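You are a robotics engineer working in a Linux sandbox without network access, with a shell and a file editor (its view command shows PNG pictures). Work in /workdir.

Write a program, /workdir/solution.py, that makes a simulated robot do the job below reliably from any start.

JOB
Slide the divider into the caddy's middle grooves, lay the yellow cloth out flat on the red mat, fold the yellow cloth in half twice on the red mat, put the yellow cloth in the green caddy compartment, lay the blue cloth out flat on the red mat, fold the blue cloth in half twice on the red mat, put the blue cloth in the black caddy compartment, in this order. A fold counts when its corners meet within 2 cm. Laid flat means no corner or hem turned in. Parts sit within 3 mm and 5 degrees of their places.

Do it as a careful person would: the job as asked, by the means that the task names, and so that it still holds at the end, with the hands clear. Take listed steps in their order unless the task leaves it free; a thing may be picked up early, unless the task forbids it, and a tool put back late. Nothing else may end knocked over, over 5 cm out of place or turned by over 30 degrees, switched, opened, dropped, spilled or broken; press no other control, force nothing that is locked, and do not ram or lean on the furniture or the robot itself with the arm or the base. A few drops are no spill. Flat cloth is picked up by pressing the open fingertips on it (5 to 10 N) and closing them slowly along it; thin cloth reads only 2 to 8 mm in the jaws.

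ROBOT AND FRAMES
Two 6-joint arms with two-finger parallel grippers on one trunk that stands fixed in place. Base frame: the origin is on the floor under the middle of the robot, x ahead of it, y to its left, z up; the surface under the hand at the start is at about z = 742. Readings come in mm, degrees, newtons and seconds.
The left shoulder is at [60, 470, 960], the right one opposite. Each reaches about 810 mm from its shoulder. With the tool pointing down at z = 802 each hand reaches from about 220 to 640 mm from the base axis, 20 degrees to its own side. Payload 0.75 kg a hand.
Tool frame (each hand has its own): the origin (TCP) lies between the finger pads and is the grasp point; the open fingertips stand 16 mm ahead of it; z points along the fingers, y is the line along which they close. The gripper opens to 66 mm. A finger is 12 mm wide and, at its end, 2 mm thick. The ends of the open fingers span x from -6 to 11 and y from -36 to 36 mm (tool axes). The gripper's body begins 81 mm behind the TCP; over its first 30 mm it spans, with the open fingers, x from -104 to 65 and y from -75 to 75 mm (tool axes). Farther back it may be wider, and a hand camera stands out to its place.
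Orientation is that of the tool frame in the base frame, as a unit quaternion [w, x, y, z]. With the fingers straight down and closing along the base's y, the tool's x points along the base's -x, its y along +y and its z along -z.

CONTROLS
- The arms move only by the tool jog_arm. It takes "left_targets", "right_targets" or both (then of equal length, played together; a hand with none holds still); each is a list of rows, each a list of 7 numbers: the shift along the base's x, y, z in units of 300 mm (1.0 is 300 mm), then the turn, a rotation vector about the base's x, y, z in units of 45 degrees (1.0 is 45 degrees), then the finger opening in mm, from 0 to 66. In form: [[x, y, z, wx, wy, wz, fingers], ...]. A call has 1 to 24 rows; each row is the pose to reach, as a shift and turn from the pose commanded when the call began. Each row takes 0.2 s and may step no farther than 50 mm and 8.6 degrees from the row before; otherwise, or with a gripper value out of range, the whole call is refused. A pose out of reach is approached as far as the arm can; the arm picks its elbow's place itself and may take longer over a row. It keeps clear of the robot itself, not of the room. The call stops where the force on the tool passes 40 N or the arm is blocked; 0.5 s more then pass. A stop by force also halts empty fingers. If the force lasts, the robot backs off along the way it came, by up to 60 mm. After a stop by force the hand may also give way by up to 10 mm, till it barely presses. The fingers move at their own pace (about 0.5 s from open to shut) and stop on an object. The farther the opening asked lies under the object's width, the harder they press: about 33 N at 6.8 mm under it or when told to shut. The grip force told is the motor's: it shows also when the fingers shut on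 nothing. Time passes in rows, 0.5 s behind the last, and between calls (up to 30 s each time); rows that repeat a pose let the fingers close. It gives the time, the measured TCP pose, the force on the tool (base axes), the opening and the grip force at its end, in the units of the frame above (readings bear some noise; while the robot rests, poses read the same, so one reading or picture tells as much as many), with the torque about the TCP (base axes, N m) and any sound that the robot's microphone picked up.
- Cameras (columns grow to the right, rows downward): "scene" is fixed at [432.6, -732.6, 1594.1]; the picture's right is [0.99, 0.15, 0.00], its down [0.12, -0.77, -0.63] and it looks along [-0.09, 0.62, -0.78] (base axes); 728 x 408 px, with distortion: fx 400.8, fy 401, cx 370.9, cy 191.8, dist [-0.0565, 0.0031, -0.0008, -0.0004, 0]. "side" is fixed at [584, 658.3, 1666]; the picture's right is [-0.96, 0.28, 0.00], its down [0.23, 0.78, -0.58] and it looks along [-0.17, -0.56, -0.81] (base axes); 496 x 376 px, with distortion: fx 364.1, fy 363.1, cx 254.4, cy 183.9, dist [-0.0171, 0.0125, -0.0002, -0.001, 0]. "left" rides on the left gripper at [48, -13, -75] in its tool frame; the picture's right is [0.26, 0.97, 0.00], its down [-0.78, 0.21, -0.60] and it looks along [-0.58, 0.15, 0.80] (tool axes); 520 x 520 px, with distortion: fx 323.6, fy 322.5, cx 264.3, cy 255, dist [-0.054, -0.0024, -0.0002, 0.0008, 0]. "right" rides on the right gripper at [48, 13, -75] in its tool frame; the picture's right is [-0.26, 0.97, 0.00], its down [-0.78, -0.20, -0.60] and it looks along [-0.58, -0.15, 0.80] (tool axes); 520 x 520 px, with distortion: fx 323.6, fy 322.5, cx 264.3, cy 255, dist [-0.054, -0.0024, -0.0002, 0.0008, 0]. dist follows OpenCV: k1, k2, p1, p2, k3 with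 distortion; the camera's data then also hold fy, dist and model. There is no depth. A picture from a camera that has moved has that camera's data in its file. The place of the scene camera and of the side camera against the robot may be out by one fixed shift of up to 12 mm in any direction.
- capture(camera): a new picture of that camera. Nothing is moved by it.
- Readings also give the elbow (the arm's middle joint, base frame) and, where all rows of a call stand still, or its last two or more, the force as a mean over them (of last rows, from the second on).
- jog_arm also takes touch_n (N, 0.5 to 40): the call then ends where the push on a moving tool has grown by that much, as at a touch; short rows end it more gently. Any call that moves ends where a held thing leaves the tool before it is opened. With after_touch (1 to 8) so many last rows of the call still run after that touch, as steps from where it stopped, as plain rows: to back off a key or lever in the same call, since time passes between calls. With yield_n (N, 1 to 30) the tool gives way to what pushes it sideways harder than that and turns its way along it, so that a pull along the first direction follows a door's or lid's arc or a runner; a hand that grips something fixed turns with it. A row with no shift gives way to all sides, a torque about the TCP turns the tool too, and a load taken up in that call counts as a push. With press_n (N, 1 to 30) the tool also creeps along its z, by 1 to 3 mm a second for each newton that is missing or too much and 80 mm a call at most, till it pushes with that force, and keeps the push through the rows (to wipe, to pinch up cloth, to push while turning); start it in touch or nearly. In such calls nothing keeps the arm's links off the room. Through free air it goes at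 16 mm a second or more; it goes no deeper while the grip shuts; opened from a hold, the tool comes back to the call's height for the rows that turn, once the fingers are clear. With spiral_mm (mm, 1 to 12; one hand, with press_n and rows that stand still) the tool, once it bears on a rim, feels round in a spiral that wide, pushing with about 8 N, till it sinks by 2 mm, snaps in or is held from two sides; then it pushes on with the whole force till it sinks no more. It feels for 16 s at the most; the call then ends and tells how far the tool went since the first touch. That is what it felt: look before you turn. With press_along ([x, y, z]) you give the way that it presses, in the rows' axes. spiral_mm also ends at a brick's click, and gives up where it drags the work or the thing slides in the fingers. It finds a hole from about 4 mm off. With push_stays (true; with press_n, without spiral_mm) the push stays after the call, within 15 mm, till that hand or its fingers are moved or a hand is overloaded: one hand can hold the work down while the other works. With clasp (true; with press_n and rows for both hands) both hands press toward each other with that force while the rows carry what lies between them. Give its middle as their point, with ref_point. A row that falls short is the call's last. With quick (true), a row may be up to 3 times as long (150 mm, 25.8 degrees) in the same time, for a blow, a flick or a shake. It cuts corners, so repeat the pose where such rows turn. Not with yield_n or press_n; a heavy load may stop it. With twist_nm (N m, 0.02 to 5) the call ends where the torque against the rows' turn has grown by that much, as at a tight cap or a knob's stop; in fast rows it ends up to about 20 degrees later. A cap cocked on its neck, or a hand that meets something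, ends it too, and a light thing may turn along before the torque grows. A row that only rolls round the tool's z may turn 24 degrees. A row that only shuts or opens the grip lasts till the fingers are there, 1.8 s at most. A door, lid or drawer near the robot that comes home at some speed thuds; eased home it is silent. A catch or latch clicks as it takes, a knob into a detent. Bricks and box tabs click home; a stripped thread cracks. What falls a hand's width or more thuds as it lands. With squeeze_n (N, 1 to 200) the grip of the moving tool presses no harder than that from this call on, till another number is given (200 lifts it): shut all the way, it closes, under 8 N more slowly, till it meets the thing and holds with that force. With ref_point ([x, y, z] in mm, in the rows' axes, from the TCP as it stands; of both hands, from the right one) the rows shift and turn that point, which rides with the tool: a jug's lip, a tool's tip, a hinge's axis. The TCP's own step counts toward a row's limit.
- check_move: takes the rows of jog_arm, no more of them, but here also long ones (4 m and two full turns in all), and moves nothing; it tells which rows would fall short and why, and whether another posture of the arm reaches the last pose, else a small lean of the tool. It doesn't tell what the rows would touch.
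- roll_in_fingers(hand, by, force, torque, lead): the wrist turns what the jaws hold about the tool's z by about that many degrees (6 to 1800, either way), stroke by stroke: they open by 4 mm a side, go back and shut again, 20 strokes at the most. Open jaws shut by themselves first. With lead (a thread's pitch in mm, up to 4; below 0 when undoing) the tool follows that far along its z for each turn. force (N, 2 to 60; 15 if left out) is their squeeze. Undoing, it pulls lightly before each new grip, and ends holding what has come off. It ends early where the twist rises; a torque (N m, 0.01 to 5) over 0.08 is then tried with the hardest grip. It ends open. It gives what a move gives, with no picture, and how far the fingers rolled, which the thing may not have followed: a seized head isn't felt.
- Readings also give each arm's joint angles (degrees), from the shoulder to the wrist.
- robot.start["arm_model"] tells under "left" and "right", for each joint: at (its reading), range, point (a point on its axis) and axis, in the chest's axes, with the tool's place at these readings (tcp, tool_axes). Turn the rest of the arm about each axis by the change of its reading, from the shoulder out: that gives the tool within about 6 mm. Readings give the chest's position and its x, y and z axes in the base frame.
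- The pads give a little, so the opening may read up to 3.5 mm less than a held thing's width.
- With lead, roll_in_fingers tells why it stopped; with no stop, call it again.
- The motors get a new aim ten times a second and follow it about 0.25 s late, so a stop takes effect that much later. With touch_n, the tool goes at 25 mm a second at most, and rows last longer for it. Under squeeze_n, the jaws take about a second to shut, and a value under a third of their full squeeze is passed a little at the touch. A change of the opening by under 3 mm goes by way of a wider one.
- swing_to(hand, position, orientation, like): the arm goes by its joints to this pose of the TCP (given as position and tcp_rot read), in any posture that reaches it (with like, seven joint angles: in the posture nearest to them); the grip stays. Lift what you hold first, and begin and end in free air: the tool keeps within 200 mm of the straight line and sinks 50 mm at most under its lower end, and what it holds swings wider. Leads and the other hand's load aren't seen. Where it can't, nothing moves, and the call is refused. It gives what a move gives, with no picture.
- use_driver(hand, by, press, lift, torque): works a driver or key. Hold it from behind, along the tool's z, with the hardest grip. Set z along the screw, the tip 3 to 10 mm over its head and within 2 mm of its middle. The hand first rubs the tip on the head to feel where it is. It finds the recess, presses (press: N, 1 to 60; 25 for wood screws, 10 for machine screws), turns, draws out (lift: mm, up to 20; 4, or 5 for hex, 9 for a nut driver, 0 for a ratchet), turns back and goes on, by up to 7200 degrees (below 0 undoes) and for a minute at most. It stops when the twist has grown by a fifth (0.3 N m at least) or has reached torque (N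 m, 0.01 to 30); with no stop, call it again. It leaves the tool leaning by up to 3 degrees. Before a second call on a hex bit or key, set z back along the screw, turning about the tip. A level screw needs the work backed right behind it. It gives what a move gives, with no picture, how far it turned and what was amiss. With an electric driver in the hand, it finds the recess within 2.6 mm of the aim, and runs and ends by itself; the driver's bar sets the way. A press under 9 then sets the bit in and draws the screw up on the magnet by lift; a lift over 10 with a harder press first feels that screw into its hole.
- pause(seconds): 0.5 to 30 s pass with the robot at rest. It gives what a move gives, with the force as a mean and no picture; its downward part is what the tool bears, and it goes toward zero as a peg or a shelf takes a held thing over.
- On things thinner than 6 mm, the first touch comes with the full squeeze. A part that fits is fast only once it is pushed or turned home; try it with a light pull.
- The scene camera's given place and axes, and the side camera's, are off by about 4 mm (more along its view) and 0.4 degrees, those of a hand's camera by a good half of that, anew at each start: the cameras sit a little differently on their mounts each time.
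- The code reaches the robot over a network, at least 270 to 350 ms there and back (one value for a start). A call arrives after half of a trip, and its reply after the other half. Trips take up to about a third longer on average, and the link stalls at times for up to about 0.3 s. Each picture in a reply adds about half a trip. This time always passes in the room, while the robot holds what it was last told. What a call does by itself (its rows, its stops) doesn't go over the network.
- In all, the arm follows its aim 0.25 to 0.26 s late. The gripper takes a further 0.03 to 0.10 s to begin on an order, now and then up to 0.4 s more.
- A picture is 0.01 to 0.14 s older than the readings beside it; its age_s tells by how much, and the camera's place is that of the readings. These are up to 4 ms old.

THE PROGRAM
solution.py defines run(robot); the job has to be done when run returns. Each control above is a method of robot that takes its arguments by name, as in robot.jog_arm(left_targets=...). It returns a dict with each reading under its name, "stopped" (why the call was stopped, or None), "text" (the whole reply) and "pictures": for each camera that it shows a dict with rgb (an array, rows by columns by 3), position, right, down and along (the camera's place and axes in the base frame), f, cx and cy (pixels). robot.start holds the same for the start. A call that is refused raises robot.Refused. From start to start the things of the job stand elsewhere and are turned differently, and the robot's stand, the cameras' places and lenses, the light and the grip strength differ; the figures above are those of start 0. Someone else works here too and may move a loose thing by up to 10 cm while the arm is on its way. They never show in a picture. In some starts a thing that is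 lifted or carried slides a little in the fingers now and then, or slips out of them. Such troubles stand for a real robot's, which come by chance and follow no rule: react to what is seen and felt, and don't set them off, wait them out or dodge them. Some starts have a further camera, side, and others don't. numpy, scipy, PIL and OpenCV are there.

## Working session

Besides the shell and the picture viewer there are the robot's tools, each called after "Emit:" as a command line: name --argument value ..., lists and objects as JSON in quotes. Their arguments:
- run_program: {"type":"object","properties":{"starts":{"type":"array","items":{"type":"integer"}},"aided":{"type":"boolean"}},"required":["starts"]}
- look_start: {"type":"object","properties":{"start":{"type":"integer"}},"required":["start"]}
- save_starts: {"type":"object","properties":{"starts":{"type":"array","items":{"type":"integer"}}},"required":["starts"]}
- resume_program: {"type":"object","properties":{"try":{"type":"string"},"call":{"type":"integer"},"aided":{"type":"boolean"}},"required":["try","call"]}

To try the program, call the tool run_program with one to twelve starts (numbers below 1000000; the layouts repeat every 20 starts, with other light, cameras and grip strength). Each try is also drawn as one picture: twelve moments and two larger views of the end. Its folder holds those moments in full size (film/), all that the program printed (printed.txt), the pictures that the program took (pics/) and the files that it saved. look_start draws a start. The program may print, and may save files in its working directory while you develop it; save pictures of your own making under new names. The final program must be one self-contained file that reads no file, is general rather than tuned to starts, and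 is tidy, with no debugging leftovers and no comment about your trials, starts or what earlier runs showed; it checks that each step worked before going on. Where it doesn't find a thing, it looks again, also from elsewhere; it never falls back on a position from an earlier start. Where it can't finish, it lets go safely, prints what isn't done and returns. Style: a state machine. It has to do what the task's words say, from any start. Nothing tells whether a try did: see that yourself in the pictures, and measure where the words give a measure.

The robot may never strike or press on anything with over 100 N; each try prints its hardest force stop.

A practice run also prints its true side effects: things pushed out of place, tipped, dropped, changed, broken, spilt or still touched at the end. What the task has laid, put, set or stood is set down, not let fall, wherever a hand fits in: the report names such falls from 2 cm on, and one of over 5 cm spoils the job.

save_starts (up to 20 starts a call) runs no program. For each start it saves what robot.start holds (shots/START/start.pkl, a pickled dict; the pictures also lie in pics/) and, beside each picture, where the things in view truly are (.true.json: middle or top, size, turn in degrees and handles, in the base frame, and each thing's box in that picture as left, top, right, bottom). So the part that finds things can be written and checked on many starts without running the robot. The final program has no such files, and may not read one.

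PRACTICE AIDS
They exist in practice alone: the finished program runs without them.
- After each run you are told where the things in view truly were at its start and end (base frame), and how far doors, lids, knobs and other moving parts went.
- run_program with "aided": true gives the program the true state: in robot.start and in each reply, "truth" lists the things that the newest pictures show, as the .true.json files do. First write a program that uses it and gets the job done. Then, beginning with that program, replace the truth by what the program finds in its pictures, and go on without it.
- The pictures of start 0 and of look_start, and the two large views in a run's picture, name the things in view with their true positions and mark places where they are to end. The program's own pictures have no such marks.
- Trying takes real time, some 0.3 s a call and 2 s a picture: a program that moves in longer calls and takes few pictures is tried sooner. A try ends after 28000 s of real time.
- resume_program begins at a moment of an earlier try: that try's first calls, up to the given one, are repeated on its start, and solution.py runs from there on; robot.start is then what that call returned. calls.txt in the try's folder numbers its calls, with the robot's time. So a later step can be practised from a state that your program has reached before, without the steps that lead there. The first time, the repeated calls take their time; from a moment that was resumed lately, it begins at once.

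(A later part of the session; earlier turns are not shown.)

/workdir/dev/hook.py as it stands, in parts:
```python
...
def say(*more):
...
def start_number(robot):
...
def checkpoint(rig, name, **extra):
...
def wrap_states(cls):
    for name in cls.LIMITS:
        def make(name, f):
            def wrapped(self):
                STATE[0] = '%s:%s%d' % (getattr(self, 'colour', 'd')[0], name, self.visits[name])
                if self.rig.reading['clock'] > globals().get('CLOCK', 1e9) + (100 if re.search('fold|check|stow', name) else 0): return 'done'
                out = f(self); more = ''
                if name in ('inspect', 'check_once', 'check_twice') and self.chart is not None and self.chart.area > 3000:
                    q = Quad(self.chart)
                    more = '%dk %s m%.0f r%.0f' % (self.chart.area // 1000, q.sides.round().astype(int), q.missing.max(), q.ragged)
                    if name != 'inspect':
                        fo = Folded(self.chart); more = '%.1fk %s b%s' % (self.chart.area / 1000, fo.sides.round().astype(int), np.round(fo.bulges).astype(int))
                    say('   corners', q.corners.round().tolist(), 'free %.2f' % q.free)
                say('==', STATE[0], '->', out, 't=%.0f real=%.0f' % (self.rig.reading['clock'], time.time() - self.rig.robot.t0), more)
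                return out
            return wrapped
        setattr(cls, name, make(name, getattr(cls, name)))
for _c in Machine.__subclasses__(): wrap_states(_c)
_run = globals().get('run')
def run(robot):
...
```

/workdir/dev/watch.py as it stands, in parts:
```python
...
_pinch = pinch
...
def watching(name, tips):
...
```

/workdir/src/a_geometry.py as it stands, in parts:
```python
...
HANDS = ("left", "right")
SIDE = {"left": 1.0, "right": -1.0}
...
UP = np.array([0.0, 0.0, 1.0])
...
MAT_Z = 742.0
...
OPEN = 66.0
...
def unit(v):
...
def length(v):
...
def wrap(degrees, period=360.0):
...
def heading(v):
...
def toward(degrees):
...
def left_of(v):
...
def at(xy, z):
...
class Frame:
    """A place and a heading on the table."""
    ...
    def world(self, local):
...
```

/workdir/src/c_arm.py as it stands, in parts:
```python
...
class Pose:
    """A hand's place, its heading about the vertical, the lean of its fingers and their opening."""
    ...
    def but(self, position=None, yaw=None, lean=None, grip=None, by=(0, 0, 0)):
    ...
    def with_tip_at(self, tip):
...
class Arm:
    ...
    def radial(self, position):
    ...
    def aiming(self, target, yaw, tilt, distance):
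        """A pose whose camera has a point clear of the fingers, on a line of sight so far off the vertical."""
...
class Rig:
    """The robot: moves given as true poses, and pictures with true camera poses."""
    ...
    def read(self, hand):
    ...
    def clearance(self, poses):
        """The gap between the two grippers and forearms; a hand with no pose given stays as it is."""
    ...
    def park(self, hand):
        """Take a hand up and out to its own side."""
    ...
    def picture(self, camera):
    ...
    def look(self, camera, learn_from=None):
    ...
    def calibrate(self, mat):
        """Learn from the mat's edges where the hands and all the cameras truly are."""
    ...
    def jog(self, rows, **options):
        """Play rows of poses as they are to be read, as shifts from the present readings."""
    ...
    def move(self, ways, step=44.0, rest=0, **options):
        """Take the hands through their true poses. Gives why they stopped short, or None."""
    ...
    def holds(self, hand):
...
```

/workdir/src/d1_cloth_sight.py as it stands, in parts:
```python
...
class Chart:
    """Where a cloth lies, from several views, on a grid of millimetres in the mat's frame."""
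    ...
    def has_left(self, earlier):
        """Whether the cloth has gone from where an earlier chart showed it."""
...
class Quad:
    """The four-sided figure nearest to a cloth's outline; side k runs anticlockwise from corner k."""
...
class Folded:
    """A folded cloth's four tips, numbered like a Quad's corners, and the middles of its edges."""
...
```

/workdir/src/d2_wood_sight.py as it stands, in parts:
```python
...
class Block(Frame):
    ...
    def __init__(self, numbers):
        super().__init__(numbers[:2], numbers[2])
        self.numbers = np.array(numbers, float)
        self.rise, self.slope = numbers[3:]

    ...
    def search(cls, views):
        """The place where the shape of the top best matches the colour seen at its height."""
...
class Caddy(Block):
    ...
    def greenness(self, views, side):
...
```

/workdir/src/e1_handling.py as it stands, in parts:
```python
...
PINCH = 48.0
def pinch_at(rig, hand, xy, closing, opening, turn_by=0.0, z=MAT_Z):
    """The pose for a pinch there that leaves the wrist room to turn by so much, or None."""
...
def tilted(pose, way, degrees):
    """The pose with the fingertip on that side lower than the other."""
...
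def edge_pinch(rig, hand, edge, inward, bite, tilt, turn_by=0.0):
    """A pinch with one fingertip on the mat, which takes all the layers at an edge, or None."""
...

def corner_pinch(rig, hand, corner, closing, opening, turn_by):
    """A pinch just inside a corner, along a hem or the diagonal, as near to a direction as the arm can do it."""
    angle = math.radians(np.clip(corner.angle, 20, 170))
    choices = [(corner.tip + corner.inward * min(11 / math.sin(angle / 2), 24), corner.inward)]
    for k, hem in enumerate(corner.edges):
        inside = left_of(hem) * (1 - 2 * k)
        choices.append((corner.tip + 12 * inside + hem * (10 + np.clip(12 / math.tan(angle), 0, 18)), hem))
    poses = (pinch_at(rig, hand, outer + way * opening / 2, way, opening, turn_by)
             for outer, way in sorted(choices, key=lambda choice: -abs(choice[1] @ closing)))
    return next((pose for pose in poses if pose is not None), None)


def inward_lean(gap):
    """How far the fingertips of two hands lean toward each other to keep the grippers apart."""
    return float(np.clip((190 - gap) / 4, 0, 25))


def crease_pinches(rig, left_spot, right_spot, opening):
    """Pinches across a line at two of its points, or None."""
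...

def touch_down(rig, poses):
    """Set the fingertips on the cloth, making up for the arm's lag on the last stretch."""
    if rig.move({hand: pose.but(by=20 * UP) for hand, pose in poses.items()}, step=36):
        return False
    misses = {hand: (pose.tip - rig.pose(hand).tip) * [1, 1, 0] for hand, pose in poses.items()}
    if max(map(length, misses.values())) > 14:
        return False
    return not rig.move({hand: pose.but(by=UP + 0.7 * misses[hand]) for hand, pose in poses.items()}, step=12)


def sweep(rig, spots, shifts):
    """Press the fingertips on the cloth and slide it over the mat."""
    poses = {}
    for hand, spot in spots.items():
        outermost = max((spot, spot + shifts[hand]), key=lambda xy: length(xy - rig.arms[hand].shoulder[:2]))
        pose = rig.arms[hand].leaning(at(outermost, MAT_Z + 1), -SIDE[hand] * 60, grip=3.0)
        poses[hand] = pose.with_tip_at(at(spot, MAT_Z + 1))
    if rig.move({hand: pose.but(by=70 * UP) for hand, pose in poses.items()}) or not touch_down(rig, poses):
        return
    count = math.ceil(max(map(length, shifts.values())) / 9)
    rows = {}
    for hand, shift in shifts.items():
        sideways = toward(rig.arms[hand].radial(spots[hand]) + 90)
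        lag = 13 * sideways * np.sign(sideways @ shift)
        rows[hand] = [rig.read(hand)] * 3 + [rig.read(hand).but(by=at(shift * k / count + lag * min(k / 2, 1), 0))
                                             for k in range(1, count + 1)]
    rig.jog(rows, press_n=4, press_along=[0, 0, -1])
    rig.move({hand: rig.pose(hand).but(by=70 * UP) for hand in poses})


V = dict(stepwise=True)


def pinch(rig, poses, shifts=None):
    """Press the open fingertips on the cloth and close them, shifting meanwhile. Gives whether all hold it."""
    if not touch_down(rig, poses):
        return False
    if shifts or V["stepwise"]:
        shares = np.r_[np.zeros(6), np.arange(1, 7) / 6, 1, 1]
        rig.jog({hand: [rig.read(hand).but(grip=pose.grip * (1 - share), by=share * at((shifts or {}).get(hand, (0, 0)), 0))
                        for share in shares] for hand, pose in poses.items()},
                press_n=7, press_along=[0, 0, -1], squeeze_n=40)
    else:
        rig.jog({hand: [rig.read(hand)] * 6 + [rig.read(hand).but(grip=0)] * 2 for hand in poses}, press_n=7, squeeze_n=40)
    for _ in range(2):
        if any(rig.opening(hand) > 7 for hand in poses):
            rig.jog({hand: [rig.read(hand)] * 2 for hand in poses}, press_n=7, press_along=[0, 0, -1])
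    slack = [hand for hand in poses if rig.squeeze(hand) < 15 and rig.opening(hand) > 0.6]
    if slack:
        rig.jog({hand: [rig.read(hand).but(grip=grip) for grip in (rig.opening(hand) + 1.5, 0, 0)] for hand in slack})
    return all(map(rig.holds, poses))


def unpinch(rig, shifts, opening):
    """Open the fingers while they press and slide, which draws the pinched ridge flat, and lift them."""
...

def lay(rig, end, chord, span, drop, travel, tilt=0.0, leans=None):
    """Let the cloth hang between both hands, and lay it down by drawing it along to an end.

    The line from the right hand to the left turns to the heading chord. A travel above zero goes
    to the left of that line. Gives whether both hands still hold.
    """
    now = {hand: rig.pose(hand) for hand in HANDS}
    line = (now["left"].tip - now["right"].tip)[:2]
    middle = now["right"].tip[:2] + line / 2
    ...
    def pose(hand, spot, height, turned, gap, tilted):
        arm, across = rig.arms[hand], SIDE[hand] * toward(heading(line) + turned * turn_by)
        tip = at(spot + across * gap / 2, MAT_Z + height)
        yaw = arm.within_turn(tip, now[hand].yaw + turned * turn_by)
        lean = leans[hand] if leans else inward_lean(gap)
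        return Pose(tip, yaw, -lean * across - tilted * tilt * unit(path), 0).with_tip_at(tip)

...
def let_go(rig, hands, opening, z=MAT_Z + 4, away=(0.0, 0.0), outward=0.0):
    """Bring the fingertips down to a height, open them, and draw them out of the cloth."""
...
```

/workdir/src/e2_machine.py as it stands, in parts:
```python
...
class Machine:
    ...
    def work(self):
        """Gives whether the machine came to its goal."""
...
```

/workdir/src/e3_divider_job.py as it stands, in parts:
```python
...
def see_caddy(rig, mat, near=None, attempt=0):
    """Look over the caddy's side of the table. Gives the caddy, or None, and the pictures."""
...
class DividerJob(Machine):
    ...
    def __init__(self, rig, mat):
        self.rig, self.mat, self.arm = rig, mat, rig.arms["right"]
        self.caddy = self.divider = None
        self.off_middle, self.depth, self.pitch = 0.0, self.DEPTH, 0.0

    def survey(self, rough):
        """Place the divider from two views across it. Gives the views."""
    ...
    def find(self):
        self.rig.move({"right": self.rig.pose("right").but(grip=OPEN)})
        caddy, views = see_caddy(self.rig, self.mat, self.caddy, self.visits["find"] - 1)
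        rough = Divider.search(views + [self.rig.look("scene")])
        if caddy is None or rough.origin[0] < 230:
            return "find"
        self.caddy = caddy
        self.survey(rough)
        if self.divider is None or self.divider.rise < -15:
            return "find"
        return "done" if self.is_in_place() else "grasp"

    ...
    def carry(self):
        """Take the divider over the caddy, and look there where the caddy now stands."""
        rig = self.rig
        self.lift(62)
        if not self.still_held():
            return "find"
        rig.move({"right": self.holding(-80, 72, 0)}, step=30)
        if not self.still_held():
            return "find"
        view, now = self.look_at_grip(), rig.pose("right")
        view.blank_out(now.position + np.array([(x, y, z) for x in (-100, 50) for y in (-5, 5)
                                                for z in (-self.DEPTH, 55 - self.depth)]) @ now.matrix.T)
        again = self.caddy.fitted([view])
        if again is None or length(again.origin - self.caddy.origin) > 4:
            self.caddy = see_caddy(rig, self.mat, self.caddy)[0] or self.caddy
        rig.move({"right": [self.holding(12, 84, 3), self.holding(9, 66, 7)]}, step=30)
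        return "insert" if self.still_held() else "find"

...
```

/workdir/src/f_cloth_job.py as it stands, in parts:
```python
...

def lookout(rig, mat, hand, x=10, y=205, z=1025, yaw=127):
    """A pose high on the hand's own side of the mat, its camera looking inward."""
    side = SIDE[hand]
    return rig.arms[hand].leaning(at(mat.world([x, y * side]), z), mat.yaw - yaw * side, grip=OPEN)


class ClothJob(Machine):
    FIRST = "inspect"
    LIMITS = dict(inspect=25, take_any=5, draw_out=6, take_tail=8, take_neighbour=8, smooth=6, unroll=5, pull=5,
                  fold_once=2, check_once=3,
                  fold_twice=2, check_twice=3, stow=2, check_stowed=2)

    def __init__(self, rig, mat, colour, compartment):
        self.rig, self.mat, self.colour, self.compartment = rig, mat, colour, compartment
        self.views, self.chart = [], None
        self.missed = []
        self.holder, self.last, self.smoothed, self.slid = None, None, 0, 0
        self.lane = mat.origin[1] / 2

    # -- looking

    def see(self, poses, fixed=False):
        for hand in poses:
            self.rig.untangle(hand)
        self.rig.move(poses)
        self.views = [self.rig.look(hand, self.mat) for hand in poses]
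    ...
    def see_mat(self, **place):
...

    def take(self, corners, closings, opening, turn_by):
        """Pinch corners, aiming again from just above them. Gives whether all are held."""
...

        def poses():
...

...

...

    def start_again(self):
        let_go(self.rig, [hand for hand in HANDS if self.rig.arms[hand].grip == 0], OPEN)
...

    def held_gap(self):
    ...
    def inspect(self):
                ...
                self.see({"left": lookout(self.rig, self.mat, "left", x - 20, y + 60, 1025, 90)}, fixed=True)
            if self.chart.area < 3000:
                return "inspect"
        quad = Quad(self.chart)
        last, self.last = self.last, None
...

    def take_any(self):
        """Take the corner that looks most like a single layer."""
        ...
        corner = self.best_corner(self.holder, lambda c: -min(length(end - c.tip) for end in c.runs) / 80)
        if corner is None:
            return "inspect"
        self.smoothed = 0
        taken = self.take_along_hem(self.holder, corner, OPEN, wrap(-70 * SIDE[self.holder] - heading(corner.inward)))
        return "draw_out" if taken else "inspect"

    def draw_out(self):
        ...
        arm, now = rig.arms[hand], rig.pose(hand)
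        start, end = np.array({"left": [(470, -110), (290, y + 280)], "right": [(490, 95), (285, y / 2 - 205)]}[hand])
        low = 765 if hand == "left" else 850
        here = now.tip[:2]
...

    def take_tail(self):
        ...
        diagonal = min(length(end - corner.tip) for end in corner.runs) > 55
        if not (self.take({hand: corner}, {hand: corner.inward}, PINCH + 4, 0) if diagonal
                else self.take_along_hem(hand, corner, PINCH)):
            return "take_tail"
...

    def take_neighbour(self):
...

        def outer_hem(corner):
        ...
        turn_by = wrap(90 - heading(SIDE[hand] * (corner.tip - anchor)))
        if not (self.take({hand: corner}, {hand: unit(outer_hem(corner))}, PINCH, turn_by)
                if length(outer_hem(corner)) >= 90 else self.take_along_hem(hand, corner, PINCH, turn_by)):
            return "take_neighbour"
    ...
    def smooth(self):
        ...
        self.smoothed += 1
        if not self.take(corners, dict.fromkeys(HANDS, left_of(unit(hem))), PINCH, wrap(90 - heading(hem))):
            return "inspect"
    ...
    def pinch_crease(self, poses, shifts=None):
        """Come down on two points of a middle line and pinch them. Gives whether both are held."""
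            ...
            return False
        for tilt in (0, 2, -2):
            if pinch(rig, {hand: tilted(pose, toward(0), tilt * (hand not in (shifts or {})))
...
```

```bash
cd /workdir; python3 - <<'E'
p='src/e3_divider_job.py'; s=open(p).read()
s=s.replace("length(again.origin - self.caddy.origin) > 4:","length(again.origin - self.caddy.origin) > 5:")
open(p,'w').write(s)

p='src/e1_handling.py'; s=open(p).read()
i=s.index('def corner_pinch'); j=s.index('def inward_lean')
s=s[:i]+'''def corner_pinch(rig, hand, corner, closing, opening, turn_by, depth=12.0):
    """A pinch so deep inside a corner, along a hem or the diagonal, as near to a direction as the arm can do it."""
    angle = math.radians(np.clip(corner.angle, 20, 170))
    choices = [(corner.tip + corner.inward * depth * min(1 / math.sin(angle / 2), 2.0), corner.inward)]
    for k, hem in enumerate(corner.edges):
        inside = left_of(hem) * (1 - 2 * k)
        choices.append((corner.tip + depth * inside + hem * (depth + np.clip(depth / math.tan(angle), 0, 18)), hem))
    poses = (pinch_at(rig, hand, outer + way * opening / 2, way, opening, turn_by)
             for outer, way in sorted(choices, key=lambda choice: -abs(choice[1] @ closing)))
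    return next((pose for pose in poses if pose is not None), None)


def viewing(pose):
    """The pose drawn back so that its camera sees the place of the pinch."""
    return pose.but(by=pose.matrix @ [25, 0, -115])


'''+s[j:]
i=s.index('def touch_down'); j=s.index('def sweep')
s=s[:i]+'''def touch_down(rig, poses):
    """Set the fingertips on the cloth, making up for the arm's lag on the last stretch."""
    if rig.move({hand: pose.but(by=22 * UP) for hand, pose in poses.items()}, step=36):
        return False
    misses = {hand: (pose.tip - rig.pose(hand).tip) * [1, 1, 0] for hand, pose in poses.items()}
    if max(map(length, misses.values())) > 16:
        return False
    for share in (0.7, 0.3, 0):
        if rig.move({hand: pose.but(by=UP + share * misses[hand]) for hand, pose in poses.items()}, step=12):
            return False
        poses = {hand: pose for hand, pose in poses.items() if rig.pose(hand).tip[2] > pose.tip[2] + 7}
        if not poses:
            break
    return True


def pressed_lag(rig, hand, shift):
    """By how much pressing fingertips stay behind in a shift: only the turn of the whole arm lags."""
    sideways = toward(rig.arms[hand].radial(rig.pose(hand).position) + 90)
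    return 14 * sideways * np.clip(sideways @ shift / 6, -1, 1)


'''+s[j:]
s=s.replace('''        sideways = toward(rig.arms[hand].radial(spots[hand]) + 90)
        lag = 13 * sideways * np.sign(sideways @ shift)
''','''        lag = pressed_lag(rig, hand, shift)
''')
s=s.replace('''        poses[hand] = pose.with_tip_at(at(spot, MAT_Z + 1))
''','''        if pose is None:
            return
        poses[hand] = pose.with_tip_at(at(spot, MAT_Z + 1))
''')
i=s.index('V = dict(stepwise'); j=s.index('    for _ in range(2):\n        if any(rig.opening')
s=s[:i]+'''V = dict(stretch=18, stretch2=25, bite=35, tilt=3.5, travel=195, end=345)


def pinch(rig, poses, shifts=None, press=7):
    """Press the open fingertips on the cloth and close them, shifting meanwhile. Gives whether all hold it."""
    if not touch_down(rig, poses):
        return False
    rows = {}
    for hand, pose in poses.items():
        shift = (shifts or {}).get(hand, np.zeros(2))
        lag = pressed_lag(rig, hand, shift)
        rows[hand] = [rig.read(hand).but(grip=pose.grip * (1 - share), by=at(share * shift + min(3 * share, 1) * lag, 0))
                      for share in np.r_[np.zeros(6), np.arange(1, 7) / 6, 1, 1]]
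    rig.jog(rows, press_n=press, press_along=[0, 0, -1], squeeze_n=40)
'''+s[j:]
open(p,'w').write(s)

p='src/f_cloth_job.py'; s=open(p).read()
i=s.index('    LIMITS = dict(inspect'); j=s.index('    # -- looking')
s=s[:i]+'''    LIMITS = dict(inspect=70, search=5, fetch=5, take_any=16, draw_out=20, take_tail=24, take_neighbour=24, smooth=18,
                  unroll=16, pull=16, fold_once=8, check_once=8, fold_twice=7, check_twice=10, stow=6, check_stowed=4)

    def __init__(self, rig, mat, caddy, colour, side):
        self.rig, self.mat, self.caddy, self.colour, self.side = rig, mat, caddy, colour, side
        self.views, self.chart = [], None
        self.missed = []
        self.holder, self.last, self.smoothed, self.slid = None, None, 0, 0
        self.lane = mat.origin[1] / 2

    @property
    def compartment(self):
        return self.caddy.world([self.side * Caddy.COMPARTMENT, 0])

'''+s[j:]
i=s.index('    def take(self, corners'); j=s.index('    def start_again')
s=s[:i]+'''    def take(self, corners, closings, opening, turn_by, depth):
        """Pinch corners, aiming again from just above them. Gives whether all are held."""
        rig, hands = self.rig, list(corners)

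        def aim(hand, attempt):
            corner = corners[hand]
            closing = closings[hand] if attempt < 2 else left_of(closings[hand]) + closings[hand]
            pose = corner_pinch(rig, hand, corner, closing, opening, turn_by, depth + 5 * attempt)
            if pose and length(pose.lean) > 8:
                return corner_pinch(rig, hand, corner, closing, opening, turn_by, depth + 5 * attempt + 4) or pose
            return pose

        for attempt, (tilt, press) in enumerate(PINCH_TRIES):
            aims = {hand: aim(hand, attempt) for hand in corners}
            if None in aims.values() or rig.move({hand: viewing(pose) for hand, pose in aims.items()}):
                break
            closer = Chart(self.mat, self.colour, self.views + [rig.look(hand, self.mat) for hand in corners])
            if closer.area < 3000 or not attempt and closer.has_left(self.chart):
                return False
            seen = closer.corners()
            for hand, corner in corners.items():
                again = min(seen, key=lambda other: length(other.tip - corner.tip) + 4 * other.doubt, default=corner)
                corners[hand] = again if length(again.tip - corner.tip) < (40 if attempt else 25) else corner
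            aims = {hand: aim(hand, attempt) or pose for hand, pose in aims.items()}
            if pinch(rig, {hand: tilted(pose, toward(rig.arms[hand].radial(pose.tip)), tilt)
                           for hand, pose in aims.items()}, press=press):
                self.missed = []
                return True
            corners = {hand: corner for hand, corner in corners.items() if not rig.holds(hand)}
            unpinch(rig, dict.fromkeys(corners, np.zeros(2)), opening)
        self.missed += [corner.tip for corner in corners.values()]
        let_go(rig, [hand for hand in hands if rig.holds(hand)], opening)
        return False

    def take_along_hem(self, hand, corner, opening, turn_by, depth):
        longer = max(corner.runs, key=lambda end: length(end - corner.tip))
        return self.take({hand: corner}, {hand: unit(longer - corner.tip)}, opening, turn_by, depth)

'''+s[j:]
s=s.replace('''            if self.chart.area < 3000:
                return "inspect"
        quad''','''            if self.chart.area < 3000:
                return "search"
        quad''')
s=s.replace('''    def take_any(self):''','''    def search(self):
        """Look for the cloth farther off, on both sides."""
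        rig = self.rig
        x, y = 90 * toward(135 * self.visits["search"]) + [0, 340]
        if self.see({"left": lookout(rig, self.mat, "left", x, y, 1060, 70)}, fixed=True):
            return "fetch"
        caddy, self.views = see_caddy(rig, self.mat, self.caddy, self.visits["search"] - 1)
        self.caddy = caddy or self.caddy
        self.chart = Chart(self.caddy, self.colour, self.views, Caddy.FLOOR + 3)
        return "fetch" if self.chart.area > 3000 else "inspect"

    def fetch(self):
        """Pinch the cloth wherever there is room for the fingers, and bring it to the middle of the mat."""
        rig, chart = self.rig, self.chart
        spots = chart.mat.world(np.argwhere(chart.mask) + chart.LOW)
        local = np.abs(self.caddy.local(spots))
        room = np.minimum(np.abs((Caddy.HALF - local).min(axis=1)), np.where(local[:, 1] < 140, local[:, 0], 99))
        depth = ndimage.distance_transform_edt(chart.mask)[chart.mask]
        spot = spots[np.argmax(np.minimum(depth, 45) - 3 * np.maximum(45 - room, 0) - spots[:, 0] / 50)]
        hand = "left" if self.mat.local(spot)[1] > 0 else "right"
        pose = pinch_at(rig, hand, spot, toward(rig.arms[hand].radial(spot) + 90), PINCH + 8, z=Caddy.FLOOR + 4)
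        if pose and not rig.move({hand: pose.but(by=120 * UP)}) and pinch(rig, {hand: pose}, press=9):
            far, near = self.mat.world([20, -SIDE[hand] * 20]), self.mat.world([-60, SIDE[hand] * 70])
            rig.move({hand: [Pose(at(xy, z), pose.yaw, grip=0) for xy, z in
                             ((spot, 1080), (far, 1080), (far, 950), (near, 790))]}, step=36)
        return self.start_again()

    def take_any(self):''')
s=s.replace('''        if corner is None:
            return "inspect"
        self.smoothed = 0
        taken = self.take_along_hem(self.holder, corner, OPEN, wrap(-70 * SIDE[self.holder] - heading(corner.inward)))
''','''        if corner is None:
            return "fetch"
        self.smoothed = 0
        taken = self.take_along_hem(self.holder, corner, OPEN, wrap(-70 * SIDE[self.holder] - heading(corner.inward)), 14)
''')
s=s.replace('''"right": [(490, 95), (285, y / 2 - 205)]}[hand])
        low = 765 if hand == "left" else 850''','''"right": [(490, 95), (285, y - 215)]}[hand])
        low = 765 if hand == "left" else 805''')
s=s.replace('''{hand: corner.inward}, PINCH + 4, 0) if diagonal
                else self.take_along_hem(hand, corner, PINCH)):''','''{hand: corner.inward}, PINCH + 4, 0, 17) if diagonal
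                else self.take_along_hem(hand, corner, PINCH, 0, 17)):''')
s=s.replace('''{hand: unit(outer_hem(corner))}, PINCH, turn_by)
                if length(outer_hem(corner)) >= 90 else self.take_along_hem(hand, corner, PINCH, turn_by)):''','''{hand: unit(outer_hem(corner))}, PINCH, turn_by, 14)
                if length(outer_hem(corner)) >= 90 else self.take_along_hem(hand, corner, PINCH, turn_by, 14)):''')
s=s.replace("left_of(unit(hem))), PINCH, wrap(90 - heading(hem))):","left_of(unit(hem))), PINCH, wrap(90 - heading(hem)), 12):")
i=s.index("        for tilt in (0, 2, -2):")
s=s[:i]+'''        for tilt, press in PINCH_TRIES:
            if pinch(rig, {hand: tilted(pose, toward(rig.arms[hand].radial(pose.tip)), tilt * (hand not in (shifts or {})))
                           for hand, pose in poses.items() if not rig.holds(hand)}, shifts, press):
                return True
            unpinch(rig, {hand: np.zeros(2) for hand in HANDS if not rig.holds(hand)}, PINCH)
        return False

    def fold_once(self):
        """Lift the cloth by the ends of its middle line, and lay the hanging halves down together."""
        right, left = Quad(self.chart).middles[1::2]
        inward = 12 * unit(left - right)
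        poses = crease_pinches(self.rig, left - inward, right + inward, PINCH)
        end = np.array([self.mat.origin[0] / 2 + 220, 100])
        if not (poses and self.pinch_crease(poses) and lay(self.rig, end, 8, self.held_gap() + V['stretch'], 140, 195, 20)):
            return self.start_again()
        let_go(self.rig, HANDS, 22, MAT_Z + 11, 14 * toward(98))
        return "check_once"

    def check_once(self):
        if not self.see_mat():
            return "inspect"
        shape = Folded(self.chart)
        return "fold_twice" if shape.sides[::2].max() < 162 and shape.sides[1::2].min() > 270 else "inspect"

    def fold_twice(self):
        """The same across the doubled cloth, whose open side is taken by its edge."""
        rig, shape = self.rig, Folded(self.chart)
        hem, crease = shape.middles[1], shape.middles[3]
        inward = unit(crease - hem)
        right = edge_pinch(rig, "right", hem, inward, V['bite'], V['tilt'])
        if right is None:
            return "inspect"
        shift, tip = inward * (right.grip / 2 + 5), at(crease - 20 * inward, MAT_Z + 3)
        for lean in range(18, 40, 3):
            left = Pose(tip, heading(inward), -lean * inward, PINCH).with_tip_at(tip)
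            if rig.clearance({"left": left, "right": right.but(by=at(shift, 0))}) > 6:
                break
        span = length(crease - hem) - 20 - V['bite'] + V['stretch2']
        if not (self.pinch_crease({"left": left, "right": right}, {"right": shift})
                and lay(rig, np.array([V['end'], -10]), 90, span, 140, V['travel'], 15, 25)):
            return self.start_again()
        let_go(rig, HANDS, 22, MAT_Z + 10, (-10, 0), 22)
        return "check_twice"

    def check_twice(self):
        if not self.see_mat(x=0, y=150, z=930, yaw=90):
            return "inspect"
        return "stow" if Folded(self.chart).sides.max() < 166 else "inspect"

    def stow(self):
        """Lift the packet by the middle of its last crease, and lay it into the compartment."""
        rig, shape = self.rig, Folded(self.chart)
        rig.move({"left": lookout(rig, self.mat, "left")})
        self.caddy = see_caddy(rig, self.mat, self.caddy)[0] or self.caddy
        edge, inward, way = shape.middles[0], shape.inwards[0], toward(90 + wrap(self.caddy.yaw, 180))
        turn_by = wrap(heading(way) - heading(-inward))
        pose = edge_pinch(rig, "right", edge, inward, 30, 7, turn_by)
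        if pose is None or rig.move({"right": viewing(pose)}):
            return "inspect"
        if Chart(self.mat, self.colour, [rig.look("right", self.mat)]).has_left(self.chart):
            return "check_twice"
        if not pinch(rig, {"right": pose}, {"right": inward * (pose.grip / 2 + 4)}):
            let_go(rig, ["right"], PINCH)
            return "check_twice"
        now = rig.pose("right")

        def station(along, height, tilt=0):
            tip = at(self.compartment + along * way, Caddy.FLOOR + height)
            return Pose(tip, now.yaw + turn_by, -tilt * way, 0).with_tip_at(tip)

        rig.move({"right": [now.but(by=at(inward * 25, 90), lean=(0, 0)), now.but(by=at(inward * 50, 190), lean=(0, 0)),
                            station(-140, 190)]}, step=34, rest=2)
        if rig.holds("right"):
            rig.move({"right": [station(-140, 135), station(-65, 122), station(0, 60, 10), station(40, 24, 20),
                                station(58, 14, 20)]}, step=22)
        let_go(rig, ["right"], 26, Caddy.FLOOR + 12 if rig.holds("right") else np.inf, 8 * way)
        return "check_stowed"

    def check_stowed(self):
        rig = self.rig
        rig.move({"right": rig.pose("right").but(by=60 * UP, grip=OPEN)})
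        rig.move({"right": rig.arms["right"].aiming(at(self.compartment - [0, 25], Caddy.FLOOR), 90, -2, 380)})
        self.views = [rig.look("right")]
        self.chart = Chart(self.caddy, self.colour, self.views, Caddy.FLOOR + 4)
        if self.chart.area < 3000:
            return "inspect"
        return "done" if Folded(self.chart).sides.max() < 175 and self.chart.area > 17000 else "fetch"
'''
s=s.replace('''def lookout(''','''PINCH_TRIES = ((0.3, 7), (1.3, 10), (-1.0, 10))


def lookout(''')
open(p,'w').write(s)
p='src/e1_handling.py'; s=open(p).read()
s=s.replace("tilt=0.0, leans=None):","tilt=0.0, lean=0.0):").replace('''        lean = leans[hand] if leans else inward_lean(gap)
        return Pose(tip, yaw, -lean * across''','''        return Pose(tip, yaw, -(lean or inward_lean(gap)) * across''')
open(p,'w').write(s)
E
cat > src/g_job.py <<'E'


# ---------------------------------------------------------------- the whole job

class Job(Machine):
    FIRST = "find_mat"
    LIMITS = dict(find_mat=5, set_divider=1, stow_yellow=1, stow_blue=1, give_up=0)
    STEPS = dict(set_divider="sliding the divider into the caddy's middle grooves",
                 stow_yellow="laying out, folding and stowing the yellow cloth",
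                 stow_blue="laying out, folding and stowing the blue cloth")

    def __init__(self, rig):
        self.rig = rig
        self.mat = self.caddy = self.green_side = None
        self.to_do = dict(self.STEPS)

    def after(self, state, worked):
        if not worked:
            return "give_up"
        del self.to_do[state]
        return next(iter(self.to_do), "done")

    def find_mat(self):
        rig, attempt = self.rig, self.visits["find_mat"] - 1
        if attempt:
            rig.move({hand: Pose([380 - 20 * attempt, side * 330, 1060], -side * (45 + 15 * attempt))
                      for hand, side in SIDE.items()})
        mats = [find_mat(rig.picture(camera)) for camera in (HANDS if attempt > 1 else rig.fixed)]
        mats = [mat for mat in mats if mat]
        if not mats:
            return "find_mat"
        self.mat = Frame(np.mean([mat.origin for mat in mats], axis=0), np.mean([mat.yaw for mat in mats]))
        rig.calibrate(self.mat)
        return "set_divider"

    def set_divider(self):
        job = DividerJob(self.rig, self.mat)
        worked = job.work()
        self.caddy, self.green_side = job.caddy, job.green_side
        return self.after("set_divider", worked)

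    def stow_yellow(self):
        return self.after("stow_yellow", ClothJob(self.rig, self.mat, self.caddy, "yellow", self.green_side).work())

    def stow_blue(self):
        return self.after("stow_blue", ClothJob(self.rig, self.mat, self.caddy, "blue", -self.green_side).work())


def run(robot):
    rig = Rig(robot)
    job = Job(rig)
    try:
        job.work()
    except robot.Refused as refusal:
        print("A move was refused:", refusal)
    let_go(rig, [hand for hand in HANDS if rig.arms[hand].grip == 0], OPEN)
    for hand in HANDS:
        rig.park(hand)
    print("Not done: " + "; ".join(job.to_do.values()) if job.to_do else "The job is done.")
E
python3 - <<'E'
p='/workdir/src/e3_divider_job.py'; s=open(p).read()
s=s.replace("self.caddy = self.divider = None","self.caddy = self.divider = self.green_side = None")
s=s.replace('''        self.caddy = caddy
        self.survey(rough)''','''        self.caddy, self.green_side = caddy, max((1, -1), key=lambda side: caddy.greenness(views, side))
        self.survey(rough)''')
open(p,'w').write(s)
p='/workdir/src/d2_wood_sight.py'; s=open(p).read()
s=s.replace("        super().__init__(numbers[:2], numbers[2])\n","        super().__init__(numbers[:2], numbers[2])\n")
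open(p,'w').write(s)
p='/workdir/dev/hook.py'; s=open(p).read()
s=s.replace("for name in cls.LIMITS:","for name in [n for n in cls.LIMITS if hasattr(cls, n)]:")
s=s.replace("if name in ('inspect', 'check_once', 'check_twice') and","if name in ('inspect', 'check_once', 'check_twice', 'check_stowed') and")
s=s.replace("(100 if re.search('fold|check|stow', name) else 0): return 'done'","(100 if re.search('fold|check|stow', name) else 0):\n                    say('== CLOCK'); self.visits[name] = 999; return name")
s=s.replace("_run = globals().get('run')","""_cal = Rig.calibrate
def _logged_cal(rig, mat):
    _cal(rig, mat); say('calibrated', mat.origin, rig.arms['left'].errors, rig.arms['right'].errors, rig.fixed); checkpoint(rig, 'start', mat=mat.__dict__)
Rig.calibrate = _logged_cal
_run = globals().get('run')""")
open(p,'w').write(s)
p='/workdir/dev/watch.py'; s=open(p).read()
s=s.replace("def pinch(rig, poses, shifts=None):\n    out = _pinch(rig, poses, shifts)","def pinch(rig, poses, shifts=None, press=7):\n    out = _pinch(rig, poses, shifts, press)")
open(p,'w').write(s)
E
cat > dev/e14.py <<'E'
watching('check_once', [(1, 60), (2, 120)])
def experiment(robot):
    k = start_number(robot) % 12
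    V.update(stretch2=[18, 30][k % 2], bite=[35, 27][k // 2 % 2])
    global CLOCK; CLOCK = 620
    say('variant', V)
    _run(robot)
E
dev/build.sh dev/watch.py dev/e14.py; cat dev/fake_states.py
```

```text
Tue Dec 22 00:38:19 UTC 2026
import sys; sys.path.insert(0,'/workdir/dev')
import fake, os
for i in map(int, sys.argv[1:]):
    d='/tmp/fake_start%d'%i; os.makedirs(d,exist_ok=True); os.chdir(d)
    if os.path.exists('trace.txt'): os.remove('trace.txt')
    g={'__name__':'solution'}; exec(compile(open('/workdir/solution.py').read(),'/workdir/solution.py','exec'),g)
    np=g['np']; cv2=g['cv2']
    R=lambda x0,x1,y0,y1:[(x0,y0),(x1,y0),(x1,y1),(x0,y1)]
    shapes={'inspect1':R(-150,-20,250,380),'take_any1':R(-150,-20,250,380),'take_tail1':[(-110,290),(-110,0),(-20,-60),(40,30)],'take_neighbour1':[(-120,-160),(90,40),(-120,240)],
      'inspect2':R(-70,200,-145,145),'smooth1':R(-70,200,-145,145),'inspect3':R(-124,140,-148,148),'inspect4':R(-100,176,-148,148),'inspect5':R(-124,172,-148,148),'fold_once1':R(-124,172,-148,148),'check_once1':R(-130,166,-40,108),'fold_twice1':R(-130,166,-40,108),'check_twice1':R(-65,83,-84,64)}
    def init(c, mat, colour, views, z=0):
        c.mat = mat; m = np.zeros(c.HIGH - c.LOW, np.uint8); p=np.array(shapes[g['STATE'][0][2:]])+[400,0]-mat.origin-c.LOW
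        cv2.fillPoly(m,[p[:,::-1].round().astype(np.int32)],1); c.mask=m>0; c.bare = ~c.mask; c.area = c.mask.sum(); c.middle=mat.world(np.argwhere(c.mask).mean(axis=0) + c.LOW)
    g['Chart'].__init__=init
    g['run'](fake.Fake(i)); print(); os.system('cut -c1-250 trace.txt | grep -E "%s"' % os.environ.get('G','==|Error'))
```

```bash
cd /workdir/dev; python3 - <<'E'
p='fake_states.py'; s=open(p).read()
s=s.replace("'check_twice1':R(-65,83,-84,64)}","'check_twice1':R(-65,83,-84,64),'stow1':R(-65,83,-84,64),'check_stowed1':R(-190,-10,-495,-305),'fetch1':R(-190,-10,-495,-305)}")
s=s.replace("shapes[g['STATE'][0][2:]]","shapes.get(g['STATE'][0][2:],R(0,10,0,10))")
s=s.replace("    g['Chart'].__init__=init","""    g['Chart'].__init__=init
    def work(j): j.caddy=g['Caddy']([*j.mat.world([5,-405]),0,0,0]); j.green_side=-1; return True
    g['DividerJob'].work=work; g['ClothJob'].LIMITS['search']=1""")
open(p,'w').write(s)
E
G="==|Error|File|MOVE" python3 fake_states.py 1 | cut -c1-130
```

```text
== d:find_mat1 -> set_divider t=11 real=2 
== d:set_divider1 -> stow_yellow t=11 real=2 
== y:inspect1 -> take_any t=16 real=2 17k [131 131 131 131] m1 r1
== y:take_any1 -> draw_out t=29 real=3 
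== y:draw_out1 -> take_tail t=46 real=3 
== y:take_tail1 -> take_neighbour t=69 real=4 
== y:take_neighbour1 -> inspect t=94 real=5 
== y:inspect2 -> smooth t=97 real=5 78k [291 271 291 271] m1 r1
== y:smooth1 -> inspect t=117 real=6 
== y:inspect3 -> unroll t=119 real=7 78k [297 265 297 265] m1 r1
== y:unroll1 -> inspect t=129 real=7 
== y:inspect4 -> pull t=131 real=7 82k [297 277 297 277] m1 r1
== y:pull1 -> inspect t=140 real=7 
== y:inspect5 -> fold_once t=143 real=8 88k [297 297 297 297] m1 r1
== y:fold_once1 -> check_once t=164 real=8 
== y:check_once1 -> fold_twice t=169 real=9 44.3k [148 295 147 295] b[1 1 1 1]
== y:fold_twice1 -> check_twice t=201 real=10 
== y:check_twice1 -> stow t=208 real=11 22.2k [148 147 147 147] b[1 1 1 1]
== y:stow1 -> check_stowed t=245 real=12 
== y:check_stowed1 -> fetch t=250 real=13 34.6k [190 179 189 179] b[1 1 1 1]
== y:fetch1 -> inspect t=270 real=13 
== y:inspect6 -> search t=277 real=14 
== y:search1 -> inspect t=287 real=15 
== y:inspect7 -> search t=291 real=15 
== y:inspect7 -> give_up t=291 real=15 
Not done: laying out, folding and stowing the yellow cloth; laying out, folding and stowing the blue cloth
```

```bash
cd /workdir; ls; ls src dev runs | head -150; wc -l src/*.py solution.py
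```

```text
__pycache__
dev
pics
runs
shots
solution.py
src
start0
dev:
an1.py
an2.py
an3.py
an4.py
an5.py
an6.py
an7.py
base0.py
build.sh
cal.pkl
charts.py
charts2.py
cloth1.py
cloth2.py
common.py
dv1.py
dv2.py
dv3.py
dv4.py
dv5.py
e1.py
e10.py
e11.py
e12.py
e13.py
e14.py
e2.py
e3.py
e4.py
e5.py
e6.py
e7.py
e8.py
e9.py
fake.py
fake_states.py
finger_left.npy
finger_right.npy
flow.py
fm.py
fold1.py
fr1.py
hook.py
lib.py
lock
pin1.py
pin2.py
show.py
src_v1
tools.py
watch.py

runs:
002_start0
003_start0
004_start0
004_start11
004_start19
004_start4
005_start0
005_start1
005_start11
005_start13
005_start2
005_start3
005_start4
005_start5
005_start6
005_start7
005_start8
005_start9
006_start0
006_start1
006_start10
006_start11
006_start2
006_start3
006_start4
006_start5
006_start6
006_start7
006_start8
006_start9
007_start0
007_start1
007_start10
007_start11
007_start2
007_start3
007_start4
007_start5
007_start6
007_start7
007_start8
007_start9
008_start0
008_start1
008_start10
008_start11
008_start2
008_start3
008_start4
008_start5
008_start6
008_start7
008_start8
008_start9
009_start6
010_start0
010_start1
010_start10
010_start11
010_start2
010_start3
010_start4
010_start5
010_start6
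010_start7
010_start8
010_start9
011_start0
011_start1
011_start10
011_start11
011_start2
011_start3
011_start4
011_start5
011_start6
011_start7
011_start8
011_start9
012_start0
012_start1
012_start10
012_start11
012_start2
012_start3
012_start4
012_start5
012_start6
012_start7
012_start8
012_start9
013_start0
013_start1
013_start10
013_start11
013_start2
    83 src/a_geometry.py
   221 src/b_view.py
   325 src/c_arm.py
   160 src/d1_cloth_sight.py
   135 src/d2_wood_sight.py
   190 src/e1_handling.py
    20 src/e2_machine.py
   186 src/e3_divider_job.py
   378 src/f_cloth_job.py
    59 src/g_job.py
  1886 solution.py
  3643 total
```

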